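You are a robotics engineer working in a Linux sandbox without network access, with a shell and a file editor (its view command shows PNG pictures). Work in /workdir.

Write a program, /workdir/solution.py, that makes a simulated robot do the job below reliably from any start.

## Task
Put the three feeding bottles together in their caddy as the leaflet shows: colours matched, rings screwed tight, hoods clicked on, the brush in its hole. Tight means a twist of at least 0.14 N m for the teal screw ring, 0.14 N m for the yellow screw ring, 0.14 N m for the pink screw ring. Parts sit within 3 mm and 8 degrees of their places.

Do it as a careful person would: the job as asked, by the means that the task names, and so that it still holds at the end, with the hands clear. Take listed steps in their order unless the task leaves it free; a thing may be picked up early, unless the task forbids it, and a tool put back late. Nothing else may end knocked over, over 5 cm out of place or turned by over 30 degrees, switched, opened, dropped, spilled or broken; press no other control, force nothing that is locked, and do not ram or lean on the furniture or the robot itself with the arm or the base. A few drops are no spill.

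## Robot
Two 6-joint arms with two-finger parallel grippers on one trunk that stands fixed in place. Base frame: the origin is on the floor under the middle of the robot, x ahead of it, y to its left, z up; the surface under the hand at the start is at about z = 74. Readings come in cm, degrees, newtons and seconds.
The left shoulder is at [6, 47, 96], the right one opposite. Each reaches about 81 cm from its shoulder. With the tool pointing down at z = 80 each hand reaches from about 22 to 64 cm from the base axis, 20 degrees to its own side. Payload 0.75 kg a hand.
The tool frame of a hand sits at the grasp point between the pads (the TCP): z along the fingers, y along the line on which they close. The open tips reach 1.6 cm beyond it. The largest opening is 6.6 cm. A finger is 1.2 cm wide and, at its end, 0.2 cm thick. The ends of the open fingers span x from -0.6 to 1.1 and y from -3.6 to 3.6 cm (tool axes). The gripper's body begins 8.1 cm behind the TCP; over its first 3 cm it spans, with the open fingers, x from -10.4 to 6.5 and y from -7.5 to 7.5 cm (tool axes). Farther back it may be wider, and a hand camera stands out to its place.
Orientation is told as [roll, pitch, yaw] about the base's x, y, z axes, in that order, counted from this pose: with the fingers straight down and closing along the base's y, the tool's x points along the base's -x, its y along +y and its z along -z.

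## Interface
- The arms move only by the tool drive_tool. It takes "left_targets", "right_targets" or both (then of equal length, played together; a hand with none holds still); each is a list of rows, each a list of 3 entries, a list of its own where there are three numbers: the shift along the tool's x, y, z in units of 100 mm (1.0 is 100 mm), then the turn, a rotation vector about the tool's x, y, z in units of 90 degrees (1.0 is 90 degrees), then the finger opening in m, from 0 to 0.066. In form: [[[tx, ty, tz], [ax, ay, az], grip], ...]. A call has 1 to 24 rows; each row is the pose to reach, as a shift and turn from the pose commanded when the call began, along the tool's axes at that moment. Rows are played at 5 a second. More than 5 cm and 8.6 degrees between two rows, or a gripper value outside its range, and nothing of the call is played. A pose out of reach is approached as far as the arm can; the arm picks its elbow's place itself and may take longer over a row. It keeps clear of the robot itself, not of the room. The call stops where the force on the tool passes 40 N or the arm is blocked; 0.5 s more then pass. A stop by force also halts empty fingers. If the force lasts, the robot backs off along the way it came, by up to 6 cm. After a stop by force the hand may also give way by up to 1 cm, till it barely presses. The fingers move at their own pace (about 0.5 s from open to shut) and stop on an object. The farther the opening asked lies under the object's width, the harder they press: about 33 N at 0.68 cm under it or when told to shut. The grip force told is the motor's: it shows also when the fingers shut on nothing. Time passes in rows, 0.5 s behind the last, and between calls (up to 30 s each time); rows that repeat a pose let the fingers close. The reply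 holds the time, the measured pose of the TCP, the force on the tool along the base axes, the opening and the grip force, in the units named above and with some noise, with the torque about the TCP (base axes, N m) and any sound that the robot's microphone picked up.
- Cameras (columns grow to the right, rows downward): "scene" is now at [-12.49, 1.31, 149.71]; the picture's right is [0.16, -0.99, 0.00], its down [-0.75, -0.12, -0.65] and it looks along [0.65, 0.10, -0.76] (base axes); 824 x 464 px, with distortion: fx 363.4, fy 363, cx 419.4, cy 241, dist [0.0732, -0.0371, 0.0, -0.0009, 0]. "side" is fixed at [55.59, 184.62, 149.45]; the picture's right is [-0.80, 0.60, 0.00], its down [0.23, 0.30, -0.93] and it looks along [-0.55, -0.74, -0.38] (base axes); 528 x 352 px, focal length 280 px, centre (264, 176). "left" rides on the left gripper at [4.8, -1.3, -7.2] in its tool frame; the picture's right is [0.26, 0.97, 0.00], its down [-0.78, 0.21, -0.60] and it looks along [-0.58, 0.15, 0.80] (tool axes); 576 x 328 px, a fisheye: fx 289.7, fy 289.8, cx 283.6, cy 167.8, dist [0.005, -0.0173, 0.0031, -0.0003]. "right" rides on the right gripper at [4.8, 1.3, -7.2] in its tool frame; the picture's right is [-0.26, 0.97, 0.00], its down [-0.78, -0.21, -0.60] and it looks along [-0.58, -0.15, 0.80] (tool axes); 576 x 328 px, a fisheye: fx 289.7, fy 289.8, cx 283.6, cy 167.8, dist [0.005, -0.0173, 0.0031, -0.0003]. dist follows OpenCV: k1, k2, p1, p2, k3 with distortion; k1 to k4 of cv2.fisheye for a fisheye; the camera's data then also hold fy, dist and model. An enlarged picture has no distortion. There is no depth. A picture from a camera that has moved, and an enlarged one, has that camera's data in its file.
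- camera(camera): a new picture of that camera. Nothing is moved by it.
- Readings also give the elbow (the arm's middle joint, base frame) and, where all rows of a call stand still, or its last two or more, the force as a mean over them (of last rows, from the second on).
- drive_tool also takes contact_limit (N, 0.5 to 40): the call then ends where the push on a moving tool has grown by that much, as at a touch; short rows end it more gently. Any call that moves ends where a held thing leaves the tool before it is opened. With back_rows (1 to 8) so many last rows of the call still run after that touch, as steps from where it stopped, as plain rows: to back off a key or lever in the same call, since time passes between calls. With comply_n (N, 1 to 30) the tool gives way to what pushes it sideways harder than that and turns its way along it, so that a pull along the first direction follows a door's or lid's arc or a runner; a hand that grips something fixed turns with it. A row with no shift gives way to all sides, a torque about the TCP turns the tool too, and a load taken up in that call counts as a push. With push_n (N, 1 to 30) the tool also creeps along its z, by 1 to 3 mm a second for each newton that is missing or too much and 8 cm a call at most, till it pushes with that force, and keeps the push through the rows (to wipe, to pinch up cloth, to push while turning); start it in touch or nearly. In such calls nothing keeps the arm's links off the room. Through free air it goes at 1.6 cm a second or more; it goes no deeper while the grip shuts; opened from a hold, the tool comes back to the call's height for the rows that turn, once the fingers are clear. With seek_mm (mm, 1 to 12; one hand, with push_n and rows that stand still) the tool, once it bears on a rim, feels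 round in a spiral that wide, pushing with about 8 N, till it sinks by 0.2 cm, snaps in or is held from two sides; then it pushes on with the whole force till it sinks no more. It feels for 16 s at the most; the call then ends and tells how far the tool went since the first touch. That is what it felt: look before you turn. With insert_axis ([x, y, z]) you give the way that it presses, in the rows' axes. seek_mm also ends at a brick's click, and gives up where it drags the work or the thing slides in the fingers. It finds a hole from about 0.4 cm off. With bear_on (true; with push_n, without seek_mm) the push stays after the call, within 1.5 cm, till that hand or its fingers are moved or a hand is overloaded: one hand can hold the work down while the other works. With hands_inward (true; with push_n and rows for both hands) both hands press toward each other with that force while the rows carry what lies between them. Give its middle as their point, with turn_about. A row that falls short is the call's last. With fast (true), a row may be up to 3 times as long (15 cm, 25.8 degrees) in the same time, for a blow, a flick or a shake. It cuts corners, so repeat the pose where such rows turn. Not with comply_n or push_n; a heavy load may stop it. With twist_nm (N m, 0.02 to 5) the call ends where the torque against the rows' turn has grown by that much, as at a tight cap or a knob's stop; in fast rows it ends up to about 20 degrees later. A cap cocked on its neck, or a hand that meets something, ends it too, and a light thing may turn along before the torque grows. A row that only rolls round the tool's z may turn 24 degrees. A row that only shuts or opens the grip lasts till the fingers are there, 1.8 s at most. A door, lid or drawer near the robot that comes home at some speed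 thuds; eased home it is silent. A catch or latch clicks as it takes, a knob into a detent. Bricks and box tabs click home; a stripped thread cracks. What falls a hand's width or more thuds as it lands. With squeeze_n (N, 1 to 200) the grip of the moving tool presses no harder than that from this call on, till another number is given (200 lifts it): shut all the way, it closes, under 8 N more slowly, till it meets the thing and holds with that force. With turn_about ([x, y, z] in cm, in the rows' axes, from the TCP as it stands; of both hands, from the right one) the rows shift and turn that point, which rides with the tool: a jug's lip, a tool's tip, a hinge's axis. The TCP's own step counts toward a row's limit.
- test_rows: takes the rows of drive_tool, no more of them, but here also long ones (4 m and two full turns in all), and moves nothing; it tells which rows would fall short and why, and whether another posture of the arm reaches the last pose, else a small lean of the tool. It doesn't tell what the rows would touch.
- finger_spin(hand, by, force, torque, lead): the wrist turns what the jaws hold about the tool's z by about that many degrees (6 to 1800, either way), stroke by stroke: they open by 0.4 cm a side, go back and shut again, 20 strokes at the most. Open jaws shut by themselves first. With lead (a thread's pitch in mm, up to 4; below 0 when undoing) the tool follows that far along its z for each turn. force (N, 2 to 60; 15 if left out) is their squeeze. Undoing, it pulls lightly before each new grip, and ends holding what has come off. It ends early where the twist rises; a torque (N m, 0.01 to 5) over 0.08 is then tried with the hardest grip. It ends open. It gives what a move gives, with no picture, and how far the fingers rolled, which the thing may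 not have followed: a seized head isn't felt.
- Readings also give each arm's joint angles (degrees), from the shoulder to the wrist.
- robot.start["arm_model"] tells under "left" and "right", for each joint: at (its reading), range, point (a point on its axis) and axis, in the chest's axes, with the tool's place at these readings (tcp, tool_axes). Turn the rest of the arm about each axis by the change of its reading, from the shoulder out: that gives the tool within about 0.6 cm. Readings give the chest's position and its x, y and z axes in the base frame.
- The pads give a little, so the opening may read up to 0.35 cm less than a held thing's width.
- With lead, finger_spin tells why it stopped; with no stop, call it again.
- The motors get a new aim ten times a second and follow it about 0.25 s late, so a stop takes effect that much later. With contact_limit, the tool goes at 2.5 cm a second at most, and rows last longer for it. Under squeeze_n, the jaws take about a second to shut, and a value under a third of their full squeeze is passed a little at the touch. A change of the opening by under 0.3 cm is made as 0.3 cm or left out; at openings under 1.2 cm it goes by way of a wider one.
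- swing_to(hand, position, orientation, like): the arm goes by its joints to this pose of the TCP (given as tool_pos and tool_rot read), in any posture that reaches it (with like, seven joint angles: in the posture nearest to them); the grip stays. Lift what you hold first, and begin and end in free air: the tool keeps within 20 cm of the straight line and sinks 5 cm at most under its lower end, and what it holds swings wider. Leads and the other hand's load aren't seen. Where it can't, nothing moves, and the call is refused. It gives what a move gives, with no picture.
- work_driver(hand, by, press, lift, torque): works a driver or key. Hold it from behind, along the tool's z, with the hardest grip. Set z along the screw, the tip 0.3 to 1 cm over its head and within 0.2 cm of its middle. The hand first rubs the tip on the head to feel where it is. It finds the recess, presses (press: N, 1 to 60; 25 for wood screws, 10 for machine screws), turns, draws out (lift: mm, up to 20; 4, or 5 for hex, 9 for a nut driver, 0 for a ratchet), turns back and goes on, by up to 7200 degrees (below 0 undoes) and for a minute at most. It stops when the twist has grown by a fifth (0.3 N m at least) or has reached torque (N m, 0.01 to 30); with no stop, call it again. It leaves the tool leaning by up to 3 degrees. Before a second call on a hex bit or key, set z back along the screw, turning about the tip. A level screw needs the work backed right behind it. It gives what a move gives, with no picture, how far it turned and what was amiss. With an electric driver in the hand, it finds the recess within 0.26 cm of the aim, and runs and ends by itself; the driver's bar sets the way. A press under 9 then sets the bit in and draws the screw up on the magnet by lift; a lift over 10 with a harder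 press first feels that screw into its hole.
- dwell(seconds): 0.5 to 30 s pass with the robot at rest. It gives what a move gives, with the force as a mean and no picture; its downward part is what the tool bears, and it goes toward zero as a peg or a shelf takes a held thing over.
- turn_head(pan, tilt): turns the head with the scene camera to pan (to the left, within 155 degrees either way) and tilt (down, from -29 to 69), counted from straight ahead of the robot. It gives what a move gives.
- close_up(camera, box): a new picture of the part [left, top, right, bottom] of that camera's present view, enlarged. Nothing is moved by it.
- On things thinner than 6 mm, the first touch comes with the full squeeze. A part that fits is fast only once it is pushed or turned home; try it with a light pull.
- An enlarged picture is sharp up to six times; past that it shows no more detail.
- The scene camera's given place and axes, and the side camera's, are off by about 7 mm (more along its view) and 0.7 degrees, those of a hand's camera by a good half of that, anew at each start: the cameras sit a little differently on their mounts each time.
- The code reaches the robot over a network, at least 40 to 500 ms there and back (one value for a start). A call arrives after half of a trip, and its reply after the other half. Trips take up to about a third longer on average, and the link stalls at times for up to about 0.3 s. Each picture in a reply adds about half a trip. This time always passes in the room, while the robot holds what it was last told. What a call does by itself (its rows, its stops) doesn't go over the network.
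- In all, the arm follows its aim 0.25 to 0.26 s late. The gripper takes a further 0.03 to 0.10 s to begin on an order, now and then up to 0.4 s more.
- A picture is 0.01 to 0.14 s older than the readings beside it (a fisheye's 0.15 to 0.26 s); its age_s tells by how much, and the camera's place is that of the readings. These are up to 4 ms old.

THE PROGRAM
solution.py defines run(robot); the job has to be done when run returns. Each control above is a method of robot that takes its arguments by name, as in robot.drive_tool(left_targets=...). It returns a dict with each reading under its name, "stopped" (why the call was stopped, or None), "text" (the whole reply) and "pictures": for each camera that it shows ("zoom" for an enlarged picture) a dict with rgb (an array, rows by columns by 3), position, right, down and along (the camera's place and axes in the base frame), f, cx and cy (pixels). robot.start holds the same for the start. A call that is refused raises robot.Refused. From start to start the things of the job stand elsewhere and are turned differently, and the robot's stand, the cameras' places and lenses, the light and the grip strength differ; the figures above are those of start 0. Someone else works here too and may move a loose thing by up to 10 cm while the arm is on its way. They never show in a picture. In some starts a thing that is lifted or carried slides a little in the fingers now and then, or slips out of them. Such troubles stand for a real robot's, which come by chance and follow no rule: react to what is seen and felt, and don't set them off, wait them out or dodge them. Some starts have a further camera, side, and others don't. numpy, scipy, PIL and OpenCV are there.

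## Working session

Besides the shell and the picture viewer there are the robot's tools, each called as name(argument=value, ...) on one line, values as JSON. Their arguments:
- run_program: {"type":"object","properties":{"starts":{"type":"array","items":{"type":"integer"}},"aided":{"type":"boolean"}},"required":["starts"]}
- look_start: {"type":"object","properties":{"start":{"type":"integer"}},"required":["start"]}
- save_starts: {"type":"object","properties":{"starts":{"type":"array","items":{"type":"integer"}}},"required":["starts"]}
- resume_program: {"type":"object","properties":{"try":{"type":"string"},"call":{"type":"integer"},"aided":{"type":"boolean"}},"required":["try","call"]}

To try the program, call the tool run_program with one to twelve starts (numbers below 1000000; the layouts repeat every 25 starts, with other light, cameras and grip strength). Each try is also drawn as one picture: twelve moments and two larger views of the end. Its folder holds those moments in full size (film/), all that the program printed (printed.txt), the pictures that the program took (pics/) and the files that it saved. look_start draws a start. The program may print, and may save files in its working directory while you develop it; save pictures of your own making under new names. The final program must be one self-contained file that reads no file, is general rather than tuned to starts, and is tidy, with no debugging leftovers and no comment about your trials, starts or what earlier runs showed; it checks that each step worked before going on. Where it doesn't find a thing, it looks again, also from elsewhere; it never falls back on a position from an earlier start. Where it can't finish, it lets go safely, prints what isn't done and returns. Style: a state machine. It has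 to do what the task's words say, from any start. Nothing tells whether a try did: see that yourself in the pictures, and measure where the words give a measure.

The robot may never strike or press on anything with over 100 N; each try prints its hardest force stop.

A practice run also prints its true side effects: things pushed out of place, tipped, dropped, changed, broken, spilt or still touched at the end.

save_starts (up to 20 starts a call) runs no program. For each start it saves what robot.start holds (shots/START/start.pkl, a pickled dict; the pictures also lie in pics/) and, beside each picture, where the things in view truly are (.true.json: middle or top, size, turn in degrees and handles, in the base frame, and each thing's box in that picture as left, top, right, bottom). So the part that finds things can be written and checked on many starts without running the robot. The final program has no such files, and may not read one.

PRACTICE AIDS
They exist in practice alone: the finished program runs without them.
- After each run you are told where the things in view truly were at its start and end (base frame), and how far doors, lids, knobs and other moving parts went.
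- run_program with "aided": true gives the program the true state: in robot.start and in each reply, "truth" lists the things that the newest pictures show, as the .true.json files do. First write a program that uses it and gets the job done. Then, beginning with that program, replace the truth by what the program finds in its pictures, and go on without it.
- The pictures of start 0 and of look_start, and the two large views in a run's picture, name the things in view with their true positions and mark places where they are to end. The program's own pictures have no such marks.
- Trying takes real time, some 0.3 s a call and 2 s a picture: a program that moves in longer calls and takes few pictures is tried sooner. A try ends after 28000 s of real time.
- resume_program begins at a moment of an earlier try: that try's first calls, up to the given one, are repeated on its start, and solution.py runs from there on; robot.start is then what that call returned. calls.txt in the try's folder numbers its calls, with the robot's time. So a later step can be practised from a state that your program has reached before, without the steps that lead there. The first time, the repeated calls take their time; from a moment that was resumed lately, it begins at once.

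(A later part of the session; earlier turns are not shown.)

```bash
cd /workdir; ls; ls tries 2>/dev/null | tail -30; wc -l src/*.py; cat build.py
```

```text
build.py
pics
runs
shots
solution.py
src
start0
tmp
   133 src/a_geom.py
   215 src/b_arm.py
   349 src/c_view.py
   220 src/d_parts.py
   354 src/e_scene.py
   275 src/f_plan.py
   660 src/g_job.py
    23 src/x_base.py
    23 src/x_body.py
    20 src/x_brush.py
     3 src/x_cap.py
    82 src/x_dev.py
    72 src/x_gather.py
    20 src/x_noise.py
     2 src/x_par.py
    24 src/x_screw.py
    33 src/x_short.py
    13 src/x_teat.py
    50 src/x_wob.py
  2571 total
import sys,glob,re,pickle,base64,zlib
src=''.join(open(f).read() for f in sorted(glob.glob('/workdir/src/[a-w]_*.py')))
args=sys.argv[1:]
if 'final' in args:
    open('/workdir/solution.py','w').write(re.sub(r'\n *note\(.*\)  # dev','',src));sys.exit()
extra=''.join(open(f'/workdir/src/{a}').read() for a in args if a.endswith('.py'));args=[a for a in args if not a.endswith('.py')]
body=src[src.index('    # -- states'):]
states=re.findall(r'    def (\w+)\(self\):',body+extra)
res='None'
if args:
    d=pickle.load(open(glob.glob(f'/workdir/runs/{args[0]}*')[0]+'/log.pkl','rb'))
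    s=[s for s in d['snaps'] if s[0]==int(args[1]) and (len(args)<4 or s[2]==args[3])][0]
    print('resume',s[:3])
    blob=pickle.dumps((s[0],args[2] if len(args)>2 else s[2],s[3],{k:d['start'][k] for k in ('pictures','arm_model')}))
    res=f'__import__("pickle").loads(__import__("base64").b64decode({base64.b64encode(blob)!r}))'
open('/workdir/solution.py','w').write(src+extra+f'\nSTATES={states!r}\nRESUME={res}\n'+open('/workdir/src/x_dev.py').read())
```

```bash
cd /workdir; cat src/g_job.py
```

```text
# ---------------------------------------------------------------- the job

WORK_TOP = 74.0
CADDY_TOP = WORK_TOP - MAT_LOW[2]
# For each kind of part: the height of its seat over the caddy's top; how far over the seat it is clear of
# everything, first meets its guide, is aimed at last and may be left; the squeeze that it is held with.
Fitting = collections.namedtuple("Fitting", "height rise entry aim play squeeze")
FITTINGS = {"bottle": Fitting(-2.3, 4.5, 2.3, -0.2, 0.7, 25), "vent": Fitting(2.3, 7.5, 0.9, 0.0, 0.6, 14),
            "teat": Fitting(8.8, 3.3, 1.1, 0.0, 0.6, 200), "ring": Fitting(7.95, 6.0, 1.2, -0.3, 0.4, 20),
            "hood": Fitting(9.45, 5.0, 0.8, -0.3, 0.35, 200), "brush": Fitting(-2.3, 4.5, 2.3, -0.2, 0.7, 200)}
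# Offsets (along the camera's view, across it) at which a part that does not go in is tried again.
PECKS = [(0.05, 0), (0.15, 0.12), (0.15, -0.12), (-0.08, 0.12), (-0.08, -0.12), (0.05, 0), (0.3, 0), (0.05, 0.28),
         (0.05, -0.28), (-0.24, 0)]
TEAT_PINCH = 0.24
THREAD_PITCH, THREAD_TURNS = 0.3, 2
TIGHT, TWIST_MARGIN = 0.14, 0.07  # N m
MOST_SETBACKS, MOST_SURVEYS, MOST_MOVES = 30, 8, 70


def in_short_order(arm, tools):
    """Numbers of the tool poses, each time going on to the nearest."""
    q, at, left, order = arm.joints_for(tools)[0], arm.q, list(range(len(tools))), []
    while left:
        order.append(left.pop(int(np.argmin(norm(q[left] - at)))))
        at = q[order[-1]]
    return order


def levelled(caddy):
    """A measured pose of the caddy, stood level on the mat."""
    return pose(about(2, math.degrees(math.atan2(caddy[1, 0], caddy[0, 0]))), [*caddy[:2, 3], CADDY_TOP])


class Job:
    """The state machine. Each state is a method that gives the next state; a setback leads to recover."""

    def __init__(self, robot):
        self.robot = robot
        self.arms = [Arm(robot, name) for name in HANDS]
        self.scene = Scene(pose(position=[53, 0, CADDY_TOP]))
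        self.planner = Planner(self.scene, self.arms)
        self.sightings = []
        self.colours = None
        self.stage = "bottle"
        self.surveys = self.setbacks = self.moves = self.idle = 0
        self.shunned = collections.defaultdict(list)
        self.part = self.arm = self.hold = self.origin = self.place = self.hole = None
        self.held = None
        self.setting_aside = self.reviewed = False
        self.views = []

    # -- moving

    def travel(self, arm, goal):
        for other in self.arms:
            if other is not arm:
                self.park(other)
        self.go(arm, goal)

    def bulk(self, arm):
        """Balls that fill a hand and what it holds, and the parts that these stand for."""
        balls = hand_balls(arm, max(arm.gap, arm.opening))
        if arm is not self.arm or self.held is None:
            return balls, []
        load = apply(self.held, SKINS[self.part.kind][::3])
        return np.vstack([balls, np.c_[load, np.full(len(load), 0.3)]]), [self.part]

    def go(self, arm, goal):
        path, at = [], arm.q
        for corner in self.planner.route(arm, goal, *self.bulk(arm)):
            path += list(arm.joint_path(at, corner))
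            at = corner
        self.drive(arm, path)

    def drive(self, arm, path, **options):
        stopped = arm.follow(path, **options)
        if stopped:
            if "left the tool" in stopped:
                self.drop()
            raise Setback(f"the {arm.name} arm was stopped: {stopped}")

    def park(self, arm):
        rest = pose(pointing(0, 0), [28, 47 * arm.side, 112])
        if arm.aim is None:
            arm.swing(rest)
        elif gap_between(arm.tool, rest)[0] > 5:
            self.go(arm, rest)

    def slide(self, goal, pace=1.0):
        """Move the working hand along a straight line."""
        self.drive(self.arm, self.arm.line(goal, pace))

    def close_grasp(self, place, rise=LIFT):
        """The tool pose for the present hold at a place, such that the hand can slide there from where it is."""
        return self.planner.grasp(self.arm, self.hold, self.part, place, rise, self.arm.tool, 35)

    def drop(self):
        """The hand no longer holds the part; it was last known where the hand now is."""
        if self.held is not None:
            self.part.pose, self.held, self.setting_aside = self.arm.tool @ self.held, None, False

    def let_go(self):
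        """Open the working hand and draw it back along its fingers, or else upward."""
        arm = self.arm
        self.drop()
        arm.grip(self.planner.widest(arm, arm.tool, self.part, min(max(self.hold.opening, arm.gap + 1), FULL_OPENING)),
                 squeeze_n=200)
        goals = [backed(arm.tool, STANDOFF), shifted(backed(arm.tool, 3), 4 * UP), shifted(arm.tool, 4 * UP)]
        for goal in goals:
            if arm.ease(goal) > -0.3:
                self.slide(goal)
                break

    def line_up(self, goal):
        """Come down to a pose, and again if the hand lands beside it; gives the offset to aim at from there on."""
        arm, offset = self.arm, np.zeros(3)
        for _ in range(3):
            start = shifted(goal, offset + 1.8 * UP)
            self.drive(arm, [*arm.line(start), *arm.line(shifted(goal, offset), 0.4, start)])
            miss = (goal - arm.tool)[:3, 3]
            note("line up", miss, -miss[2], gap_between(goal, arm.tool)[1])  # dev
            offset[2] = np.clip(offset[2] + miss[2], -0.8, 0.5)
            if norm(miss[:2]) < 0.08:
                break
            offset[:2] += 0.8 * miss[:2]
        return offset

    def peck(self, tool, fitting):
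        """Lower the held part on to its guide and, if it enters, home; false where it is held up."""
        arm, height = self.arm, fitting.entry + 0.4
        aimed = shifted(tool, self.line_up(shifted(tool, height * UP)))
        for goal, play in [(fitting.entry - 0.8, 0.4)] * (fitting.entry > 1) + [(fitting.aim, fitting.play)]:
            self.drive(arm, arm.line(shifted(aimed, goal * UP), 0.3, shifted(aimed, height * UP)))
            height, lag = goal, arm.tool[2, 3] - tool[2, 3] - max(goal, 0)
            note(f"peck {goal:.1f} miss 0 lag {lag:.2f}", arm.tool[:3, 3] - tool[:3, 3], arm.reply[arm.name + "_contact_force"])  # dev
            if lag > play:
                return False
        return True

    def push(self, most):
        """Press straight down, harder and harder, till something snaps home."""
        arm, q = self.arm, self.arm.q
        for force in np.arange(6, most + 1, 4):
            self.drive(arm, [q] * 2, press=force)
            note("push", force, arm.tool[:3, 3] - arm.tool_at(q)[:3, 3], arm.reply[arm.name + "_contact_force"], arm.heard)  # dev
            if "snap" in arm.heard:
                break
        self.drive(arm, [q] * 7, press=np.linspace(force, 0, 7))
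        return "snap" in arm.heard

    def stroke(self, tools, force, limit=None):
        """Grip the ring, turn it while pressing its bottle into the caddy, and go back.

        Gives how far it went and the twist at the end; that is infinite where it has grown by the limit."""
        arm, path = self.arm, self.arm.joints_for(tools)[0]
        arm.settle(tools[0], 0.1, 3)
        if abs(arm.grip(0, squeeze_n=200) - self.hold.width) > 0.5:
            raise Setback(f"the fingers missed the {self.part}")
        self.drive(arm, [path[0]] * 4, press=np.linspace(force / 4, force, 4))
        stopped = arm.follow(path[1:], press=force, **({"twist_nm": limit} if limit else {}))
        steps, twist = int(np.argmin(norm(path - arm.q))), arm.reply[arm.name + "_torque"][2]
        note("stroke", force, "turned", self.part.turned, "T", twist, "from", 0, "steps", steps, stopped, "F", arm.reply[arm.name + "_contact_force"], "off", arm.tool[:3, 3] - tools[steps][:3, 3], arm.heard)  # dev
        if not stopped:
            self.drive(arm, [path[-1]] * 3, press=np.linspace(0.7 * force, 4, 3))
        elif "twist" not in stopped and "torque" not in stopped:
            raise Setback(f"the {arm.name} arm was stopped: {stopped}")
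        arm.grip(self.hold.opening)
        self.drive(arm, path[steps::-1])
        return steps * STROKE_STEP, np.inf if stopped else twist

    # -- looking

    def look(self, arm, points, margin=6):
        arm.note(self.robot.dwell(seconds=0.5))
        return photograph(arm, points, margin)

    def sight(self, arm, margin=12):
        """Look at the caddy and calibrate on it; false if it was not found."""
        view = self.look(arm, apply(self.scene.caddy, CADDY_CORNERS), margin)
        found = sight_caddy(view, CADDY_TOP)
        if found is None:
            return False
        camera, info, self.colours = found
        if not any(sighting.arm is arm for sighting in self.sightings):
            arm.white = white_of(view, camera)
        caddy = self.scene.caddy if self.sightings else view.camera @ inverse(camera)
        self.sightings.append(Sighting(arm, view.q, camera, info))
        self.scene.anchor(calibrate(self.arms, self.sightings, levelled(caddy)))
        return True

    def learn(self, arm, count=13):
        """Calibrate an arm on the caddy, from postures that differ as much as they can."""
        tools = self.planner.viewpoints(arm, self.scene.spot(-1, -2, 0), (28, 33, 40), hand_balls(arm, arm.gap),
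                                        (-135, -90, -45, 0, 45, 90, 135, 180))[0]
        tools = tools[angle(tools[:, :3, 2], -UP) < 55]
        q = arm.joints_for(tools)[0] / [15, 12, 25, 35, 25, 90]
        chosen = [int(np.argmin(norm(q - q.mean(0))))]
        while len(chosen) < count:
            chosen.append(int(np.argmax(norm(q[:, None] - q[chosen]).min(1))))
        for k in in_short_order(arm, tools[chosen]):
            self.travel(arm, tools[chosen[k]])
            self.sight(arm)

    def side_view(self, tool):
        """A tool pose that shows the part clearly, from another side than the hand at that pose does."""
        arm, part = self.arm, self.part
        tools, eyes = self.planner.viewpoints(arm, part.middle, (19, 25), hand_balls(arm, arm.gap),
                                              (self.hold.roll - 30, self.hold.roll + 30))
        if not len(tools):
            return None
        apart = angle(eyes - part.middle, (tool @ arm.camera_mount())[:3, 3] - part.middle)
        behind_bristles = (part.kind == "brush") & (angle(eyes - part.middle, part.pose[:3, 2]) < 25)
        cost = (abs(apart - 50) / 10 + norm(arm.joints_for(tools)[0] - arm.joints_for(tool)[0]) / 50
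                + 5 * behind_bristles)
        order = np.argsort(cost)[:25]
        points = ball(part.middle, 1.5)
        cost = [cost[k] + 6 * self.scene.hidden(eyes[k], unit(points - eyes[k]), norm(points - eyes[k]) - 1.5,
                                                [part, "mat"]).mean() for k in order]
        return tools[order[np.argmin(cost)]]

    def follow_part(self):
        """Sharpen the part's pose with one more view; it may turn out to lie the other way round."""
        part, scene = self.part, self.scene
        self.views.append(self.look(self.arm, ball(part.middle, PAINTED[part.kind].radius + 2.5)))
        masks = [scene.unexplained(view, part.paint, [part]) for view in self.views]
        place, spread = part.pose, (1, 1, 0.3, 6, 6, 6)
        if part.kind == "brush" and place[2, 2] > 0.95:
            place, spread = pose(position=part.middle - PAINTED["brush"].centre), (1, 1, 0.3, 0.5, 0.5, 6)
        for _ in range(4):
            last, (place, share) = place, refined(part.kind, place, self.views, masks, spread)
            if angle(place[:3, 2], last[:3, 2]) < 4:
                break
        if len(self.views) == 1 and (part.kind in ("ring", "hood") or part.kind == "brush" and place[2, 2] < 0.7):
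            other, rival = refined(part.kind, turned_over(part.kind, part.pose), self.views, masks, spread)
            note("other way up", f"{rival:.2f} against {share:.2f}")  # dev
            place = other if rival > share + 0.15 else place
        cover, sight = scene.agreement(part.kind, place, self.views[-1:], masks[-1:], [part])
        note("follow", part, place[:3, 3], place[:3, 2], f"moved {middle_of(part.kind, place) - part.middle} share {share:.2f} cover {cover:.2f} sight {sight:.2f}")  # dev
        if cover < 0.64 and sight > 0.15:
            raise Setback(f"the {part} is not where it was")
        part.pose = place

    def look_in_hand(self):
        """Measure how the part sits between the fingers; gives how far it has moved in them."""
        arm, part = self.arm, self.part
        part.pose = arm.tool @ self.held
        view = self.look(arm, ball(part.middle, PAINTED[part.kind].radius + 1))
        place, share = self.scene.in_hand(part, view)
        held = inverse(view.tool) @ place
        note("in hand", held[:3, 3], held[:3, 2], f"moved {held[:3, 3] - self.held[:3, 3]} {angle(held[:3, 2], self.held[:3, 2]):.1f} share {share:.2f} gap {arm.gap}")  # dev
        line = np.outer([0, 2], BODIES[part.kind].centre)
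        moved = norm(apply(held, line) - apply(self.held, line)).max()
        if share < 0.2 or arm.gap < 0.25 or (moved > 1.5 and arm.reply[arm.name + "_grasp_force"] < 0.4):
            self.drop()
            raise Setback(f"the {part} is not in the hand")
        if share < 0.4:
            raise Setback(f"the {part} sits askew in the hand")
        self.held, self.hold = held, copy.copy(self.hold)
        self.hold.tool = inverse(held)
        return moved

    def caddy_view(self, tool, target, shunned):
        """A tool pose much like one that shows much of the caddy round a target, and the edges that it shows."""
        arm, part, scene = self.arm, self.part, self.scene
        edges = apply(scene.caddy, CADDY_EDGES)
        near = norm(edges - target) < 13
        balls, without = self.bulk(arm)
        tools = self.planner.lookouts(arm, tool, balls, target, without)
        cost = norm(arm.joints_for(tools)[0] - arm.joints_for(tool)[0]) / 150
        cost += np.maximum(tool[2, 3] - tools[:, 2, 3], 0) / 40
        for other in shunned:
            cost += norm(tools[:, :3, 3] - other[:3, 3]) < 6

        def shown(at, points):
            if self.held is not None:
                part.pose = at @ self.held
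            return scene.in_sight(arm, at, arm.gap, points)

        order = np.argsort(cost)[:40]
        if not len(order):
            return tool, np.zeros(len(edges), bool)
        best = tools[min(order, key=lambda k: cost[k] - shown(tools[k], edges[near][::3]).mean())]
        return best, near & shown(best, edges)

    def check_caddy(self, tool, target):
        """See where the caddy stands now, with the working arm in nearly the posture that it will work in.

        Where the held part hides the caddy from there, its place at the last review stands."""
        arm, scene, tried = self.arm, self.scene, []
        for _ in range(2):
            lookout, shown = self.caddy_view(tool, target, tried)
            if shown.sum() < 55:
< truncated lines 295-358 >
...      self.learn(arm)
        return self.survey

    def survey(self):
        """Look over the whole work place, every part of it from two sides."""
        if self.surveys == MOST_SURVEYS:
            return self.finish
        self.surveys += 1
        views = []
        for arm in self.arms[::-1]:
            targets = [self.scene.spot(x, y * arm.side - 2) for x in (-13, 11) for y in (9, 9, 32, 32)]
            tools = np.array([self.planner.overview(arm, target, 44, (-1) ** k * (28 + 17 * self.surveys))
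                              for k, target in enumerate(targets)])
            for k in in_short_order(arm, tools):
                self.travel(arm, tools[k])
                views.append(self.look(arm, ball(targets[k], 21)))
        self.scene.boxes.pop("unseen", None)
        self.scene.find_leaflet(views)
        self.scene.observe(views)
        lost = any(part.pose is None for part in self.scene.parts)
        note("lost", [str(part) for part in self.scene.parts if part.pose is None])  # dev
        return self.survey if lost and self.surveys == 1 else self.choose

    def choose(self):
        """Take the next part in the leaflet's order, and plan its first move."""
        scene, planner = self.scene, self.planner
        todo = [part for part in scene.parts if not part.done]
        stage = todo[0].kind if todo else None
        if stage != self.stage:
            self.stage = stage
            return self.review
        if not todo or self.setbacks > MOST_SETBACKS or self.moves > MOST_MOVES:
            return self.finish
        due = [part for part in todo if part.kind == stage and part.pose is not None]
        for part in due:
            if part.seated:
                self.part = part
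                return self.screw if stage == "ring" else self.press
        if stage == "bottle":
            seats = [self.seat("bottle", hole) for hole in range(3)]
            behind = [part for part in todo if part.pose is not None and scene.local(part.middle)[0] > 0]
            walled = [part for part in behind if planner.walled_in(part, seats)]
            due = [part for part in walled if part not in due] + sorted(due, key=lambda part: part not in walled)
        for part in due:
            hole = self.hole_for(part)
            seat = self.seat(part.kind, hole)
            move = planner.first_move(part, seat, FITTINGS[part.kind].rise, self.shunned[part], part.kind != stage)
            if move:
                self.part, (self.arm, self.hold, self.place) = part, move
                self.hole = hole if self.place is seat else None
                self.moves, self.idle = self.moves + 1, 0
                note("move", part, self.arm.name, self.hold.slant, self.hold.roll, self.hold.width, "hole", self.hole, self.place[:3, 3])  # dev
                return self.inspect
        self.idle += 1
        if due and self.idle == 1:
            self.part = due[0]
            return self.search
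        return self.survey if self.idle < 4 else self.finish

    def inspect(self):
        """Look at the part from the side, and then from where the fingers will come."""
        arm, part, planned = self.arm, self.part, self.part.pose
        self.views = []
        self.shunned[part].append((arm, self.hold))
        tool = self.planner.grasp(arm, self.hold, part, part.pose)
        aside = self.side_view(backed(tool, STANDOFF))
        if aside is not None:
            self.travel(arm, aside)
            self.follow_part()
            if angle(part.pose[:3, 2], planned[:3, 2]) > 45:
                return self.choose
        tool = self.planner.grasp(arm, self.hold, part, part.pose, near=tool)
        arm.opening = self.planner.widest(arm, tool, part, self.hold.opening)
        self.travel(arm, backed(tool, STANDOFF))
        self.follow_part()
        return self.take

    def take(self):
        """Bring the fingers round the part, shut them and lift.

        They come to a vent's cap too narrow to catch on its flange, and pinch a soft teat only a little.
        An arm that is stretched out follows small corrections badly, so beside the part it makes only large ones."""
        arm, part, hold = self.arm, self.part, self.hold
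        self.slide(backed(self.close_grasp(part.pose), 3.2))
        self.follow_part()
        tool, self.origin = self.close_grasp(part.pose), part.pose
        if hold.width == VENT_CAP:
            arm.grip(hold.opening)
        arm.settle(backed(tool, 3.0), 0.12, 2)
        self.slide(tool, 0.6)
        arm.settle(tool, 0.12 if arm.ease(tool) > 2.4 else 0.3, 2)
        gap = arm.grip(hold.width - TEAT_PINCH if part.kind == "teat" else 0, squeeze_n=FITTINGS[part.kind].squeeze)
        note(f"gripped {gap} of {hold.width}", arm.tool[:3, 3] - tool[:3, 3])  # dev
        if not 0.25 < gap < 2 * BODIES[part.kind].width + 0.5:
            raise Setback(f"the fingers missed the {part}")
        held = inverse(arm.tool) @ part.pose
        self.held = pose(aligning(held[:3, 2], held[:3, 2] * [1, 0, 1])) @ held
        self.held[1, 3] = 0
        self.slide(shifted(arm.tool, LIFT * UP))
        self.look_in_hand()
        self.shunned[part].pop()
        return self.carry

    def carry(self):
        """Bring the part over its place, and again if it has slid in the fingers meanwhile."""
        arm, part, rise, near = self.arm, self.part, LIFT, None
        if self.hole is not None:
            rise = FITTINGS[part.kind].rise
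            near = shifted(self.planner.grasp(arm, self.hold, part, self.place, rise), rise * UP)
            self.check_caddy(near, np.r_[self.place[:2, 3], CADDY_TOP])
            self.place = self.seat(part.kind, self.hole)
        for _ in range(3):
            near = shifted(self.planner.grasp(arm, self.hold, part, self.place, rise, near), rise * UP)
            self.travel(arm, near)
            if self.look_in_hand() < 0.5:
                break
        return self.set_down if self.hole is None else self.insert

    def set_down(self):
        """Put the part down in the open and let go."""
        self.slide(shifted(self.close_grasp(self.place, 0), -0.1 * UP), 0.5)
        self.let_go()
        self.views = []
        self.follow_part()
        return self.choose

    def insert(self):
        """Lower the part into its seat; where it does not enter, lift it, look again and try a little aside."""
        arm, part, fitting = self.arm, self.part, FITTINGS[self.part.kind]
        arm.heard = ""
        for along, across in PECKS:
            tool = self.close_grasp(self.place, 0)
            ahead = unit((self.place[:3, 3] - (tool @ arm.camera_mount())[:3, 3]) * [1, 1, 0])
            if self.peck(shifted(tool, along * ahead + across * np.cross(UP, ahead)), fitting):
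                part.fast = part.kind == "hood" and self.push(26)
                return self.release
            self.slide(shifted(tool, (fitting.entry + 3) * UP), 0.7)
            self.look_in_hand()
        raise Setback(f"the {part} does not go into its place")

    def release(self):
        """Let go, and check that the part sits where it should."""
        part, hole, self.hole = self.part, self.hole, None
        self.let_go()
        part.pose, self.views = self.place, []
        for aside in (False, True):
            if aside:
                tool = self.side_view(self.arm.tool)
                if tool is None:
                    break
                self.travel(self.arm, tool)
            self.views.append(self.look(self.arm, ball(part.middle, PAINTED[part.kind].radius + 2.5)))
            if self.in_place(part, self.views) or part.fast:
                part.seated, part.hole, part.turned, part.pushes = True, hole, 0, 0
                self.reviewed = False
                return self.choose
        raise Setback(f"the {part} does not sit in its place")

    def screw(self):
        """Turn the ring, stroke by stroke, till it has run down and has twice borne more than the full twist."""
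        ring, whole = self.part, 360 * THREAD_TURNS

        def seated():
            return shifted(self.seat("ring", ring.hole), -THREAD_PITCH * min(ring.turned, whole) / 360 * UP)

        def turn_on(force, limit=None):
            steps = max(int((whole + 30 - ring.turned) / STROKE_STEP), 6)
            turned, twist = self.stroke(ring.pose @ tools[:steps + 1], force, limit)
            ring.turned += max(turned, 15)
            ring.pose = seated()
            return twist

        ring.pose = seated()
        arm, self.hold, tools = self.planner.stroke(ring)
        self.arm, arm.opening, tools = arm, self.hold.opening, inverse(ring.pose) @ tools
        note("screw", arm.name, self.hold.slant, self.hold.roll, len(tools))  # dev
        self.check_caddy(backed(ring.pose @ tools[0], STANDOFF), np.r_[ring.pose[:2, 3], CADDY_TOP])
        self.travel(arm, backed(ring.pose @ tools[0], STANDOFF))
        self.slide(ring.pose @ tools[0])
        loose, twists = [], []
        while ring.turned + STROKE_STEP * len(tools) < whole - 100:
            loose.append(turn_on(11))
        while ring.turned < whole - 30:
            turn_on(21, TIGHT + TWIST_MARGIN)
        for margin in TWIST_MARGIN * np.clip(np.linspace(1.2, -0.6, 10), 0, 1):
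            twists.append(turn_on(26, TIGHT + TWIST_MARGIN) - np.median(loose or [0.08]))
            if sum(twist > TIGHT + margin for twist in twists) > 1:
                break
        else:
            raise Setback(f"the {ring} does not come tight")
        self.let_go()
        note("screwed", np.round(twists, 2))  # dev
        if self.in_place(ring, [self.look(arm, ball(ring.middle, 5))], 1.4) is False:
            self.stage = None
            raise Setback(f"the {ring} does not sit straight")
        ring.fast = True
        print(f"The {ring} has twice borne a twist of {min(sorted(twists)[-2], TIGHT + TWIST_MARGIN):.2f} N m or more.")
        return self.choose

    def press(self):
        """Click a hood on that has not clicked under the grip: push on its top with the shut fingers."""
        hood = self.part
        self.arm, self.hold = self.planner.best_hold(hood, PUSHING_HOLDS)
        tool = self.planner.grasp(self.arm, self.hold, hood, hood.pose)
        self.arm.heard = ""
        self.arm.grip(0, squeeze_n=200)
        self.travel(self.arm, shifted(tool, LIFT * UP))
        self.slide(shifted(tool, 0.5 * UP))
        self.arm.settle(shifted(tool, 0.4 * UP), 0.15, 3)
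        self.slide(shifted(tool, -0.2 * UP), 0.3)
        snapped = self.push(34)
        self.slide(shifted(tool, LIFT * UP))
        note("pressed", snapped)  # dev
        hood.fast, hood.pushes = snapped, hood.pushes + 1
        if not snapped and hood.pushes > 1:
            hood.seated = False
            raise Setback(f"the {hood} does not click on")
        return self.choose

    def review(self):
        """Look at the caddy from both sides: where it stands, and whether all that was put in still sits."""
        scene, views, caddies = self.scene, [], []
        for arm in sorted(self.arms, key=lambda arm: arm is not self.arm):
            self.travel(arm, self.planner.overview(arm, scene.spot(-1, -2, 5), 33, 0, 1.0))
            views.append(self.look(arm, apply(scene.caddy, np.vstack([CADDY_CORNERS, DOTS + [4, 0, 15]])), 12))
            found = sight_caddy(views[-1], CADDY_TOP)
            if found:
                caddies.append(levelled(views[-1].camera @ inverse(found[0])))
        note("caddy", [(inverse(scene.caddy) @ caddy)[[0, 1, 1], [3, 3, 0]] * [1, 1, 57] for caddy in caddies])  # dev
        self.reviewed = bool(caddies)
        if caddies:
            scene.move_caddy(levelled(np.mean(caddies, 0)))
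        for part in [part for hole in range(3) for part in self.uppermost(hole)] + scene.parts[-1:]:
            if part.seated and self.in_place(part, views, 1.4) is False and not part.fast:
                part.seated, self.part = False, part
                raise Setback(f"the {part} has come out of its place")
        return self.choose

    def recover(self):
        """After a setback: put aside what is still held, else see whether it fell into its seat, else look round."""
        if self.setbacks > MOST_SETBACKS + 3 or self.colours is None:
            return self.finish
        if self.arm is None:
            return self.survey
        self.arm.note(self.robot.dwell(seconds=1.0))
        if self.held is not None and not self.setting_aside:
            return self.set_aside
        if self.over_seat():
            return self.release
        self.let_go()
        return self.search

    def set_aside(self):
        """Put the held part down in the open, to take it afresh."""
        arm, part = self.arm, self.part
        self.setting_aside, part.pose = True, arm.tool @ self.held
        if self.over_seat():
            self.slide(shifted(arm.tool, max(self.place[2, 3] + FITTINGS[part.kind].rise - part.pose[2, 3], 0) * UP))
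        self.place, self.hole = self.planner.resting_place(arm, self.hold, part, self.origin), None
        self.travel(arm, shifted(self.planner.grasp(arm, self.hold, part, self.place), LIFT * UP))
        return self.set_down

    def search(self):
        """Look round the place where the part was last known, from two sides."""
        scene, part = self.scene, self.part
        if part.seated or part.pose is None:
            return self.review
        spot = np.r_[part.middle[:2], scene.mat + 2]
        arm = min(self.arms, key=lambda arm: norm(spot - arm.shoulder) - 10 * (arm is self.arm))
        scene.boxes["unseen"] = (pose(position=spot), np.array([-13, -13, -3]), np.array([13, 13, 10]))
        views = []
        for swing in (-40, 40):
            self.travel(arm, self.planner.overview(arm, spot, 38, swing))
            views.append(self.look(arm, ball(spot, 18)))
        del scene.boxes["unseen"]
        seen = scene.observe(views, part)
        note("search", part, part in seen, part.pose is not None and part.middle, "lost", [str(part) for part in self.scene.parts if part.pose is None])  # dev
        if part not in seen:
            part.pose = None
        self.stage = None if norm(scene.local(spot)[:1]) < 12 else self.stage
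        return self.choose if part in seen else self.survey

    def finish(self):
        """Clear the hands and tell what is not done."""
        for arm in self.arms:
            with contextlib.suppress(Setback, self.robot.Refused):
                self.park(arm)
        left = [str(part) for part in self.scene.parts if not part.done]
        print("Not done: " + ", ".join(left) if left else "The three bottles and the brush are in the caddy.")

    def run(self):
        state = self.begin
        while state:
            try:
                state = state()
            except (Setback, self.robot.Refused, np.linalg.LinAlgError) as setback:
                print(f"Setback: {setback}")
                self.setbacks += 1
                state = self.recover


def run(robot):
    Job(robot).run()
```

```bash
cd /workdir; sed -n 290,362p src/g_job.py
```

```text
        Where the held part hides the caddy from there, its place at the last review stands."""
        arm, scene, tried = self.arm, self.scene, []
        for _ in range(2):
            lookout, shown = self.caddy_view(tool, target, tried)
            if shown.sum() < 55:
                return
            tried.append(lookout)
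            self.travel(arm, lookout)
            view = self.look(arm, np.vstack([apply(scene.caddy, CADDY_EDGES[shown]), ball(target, 1)]), 14)
            fit = camera_by_caddy(view, inverse(scene.caddy) @ view.camera, shown, max(0.4 * shown.sum(), 35),
                                  np.array([2, 2, 0.1, 0.2, 0.2, 2]))
            note("caddy?", shown.sum(), fit and (view.camera @ inverse(fit[0]) @ inverse(scene.caddy) @ pose(position=target))[:3, 3] - target)  # dev
            if fit:
                scene.move_caddy(levelled(view.camera @ inverse(fit[0])))
                return
        if not self.reviewed:
            self.stage = None
            raise Setback("the caddy is not where it was")

    def in_place(self, part, views, slack=1.0):
        """Whether the views show a part sitting straight at its pose; None where they do not show it."""
        masks = [self.scene.unexplained(view, part.paint, [part]) for view in views]
        place, share = self.scene.tracked(part, part.pose, views, (0.3, 0.3, 0.3, 4, 4, 4))
        cover, sight = self.scene.agreement(part.kind, place, views, masks, [part])
        off = middle_of(part.kind, place) - part.middle
        across = max(norm(np.cross(off, unit(part.middle - view.eye))) for view in views)
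        note("in place?", part, off, f"across {across:.2f} tilt {angle(place[:3, 2], UP):.1f} share {share:.2f} cover {cover:.2f} sight {sight:.2f}")  # dev
        straight = across < 0.38 * slack and angle(place[:3, 2], UP) < 6 * slack
        return None if sight < 0.2 else bool(straight and cover > 0.5 and share > 0.27 / slack ** 2)

    # -- seats

    def seat(self, kind, hole):
        along = BRUSH_HOLE_Y if kind == "brush" else DOTS[hole, 1]
        return self.scene.caddy @ pose(position=[0, along, FITTINGS[kind].height])

    def hole_for(self, part):
        """The hole of a part's colour, or else the nearest one that lacks such a part."""
        if part.paint in COLOURS:
            return self.colours.index(part.paint)
        taken = [other.hole for other in self.scene.parts if other.kind == part.kind and other.seated]
        return min(set(range(3)) - set(taken), key=lambda hole: abs(DOTS[hole, 1] - self.scene.local(part.middle)[1]))

    def over_seat(self):
        """Whether the part in work was last known straight over the seat that it is meant for."""
        return self.hole is not None and self.part.pose is not None and norm((self.part.pose - self.place)[:2, 3]) < 3

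    def uppermost(self, hole):
        return [part for part in self.scene.parts if part.seated and part.hole == hole and part.kind != "brush"][-1:]

    # -- states

    def begin(self):
        for arm in self.arms:
            self.park(arm)
        return self.find_caddy

    def find_caddy(self):
        """Find the caddy with each hand's camera, and calibrate that arm on it."""
        for arm in self.arms:
            for distance, azimuth, tilt in itertools.product((42, 36, 48), (40, 25, 55), (25, 15)):
                tool = looking_at(arm, self.scene.caddy[:3, 3], distance, -azimuth * arm.side, tilt, 30 * arm.side)
                if arm.ease(tool) > 0:
                    self.travel(arm, tool)
                    if self.sight(arm, 60):
                        break
            else:
                return self.finish
            self.learn(arm)
        return self.survey

    def survey(self):
        """Look over the whole work place, every part of it from two sides."""
```

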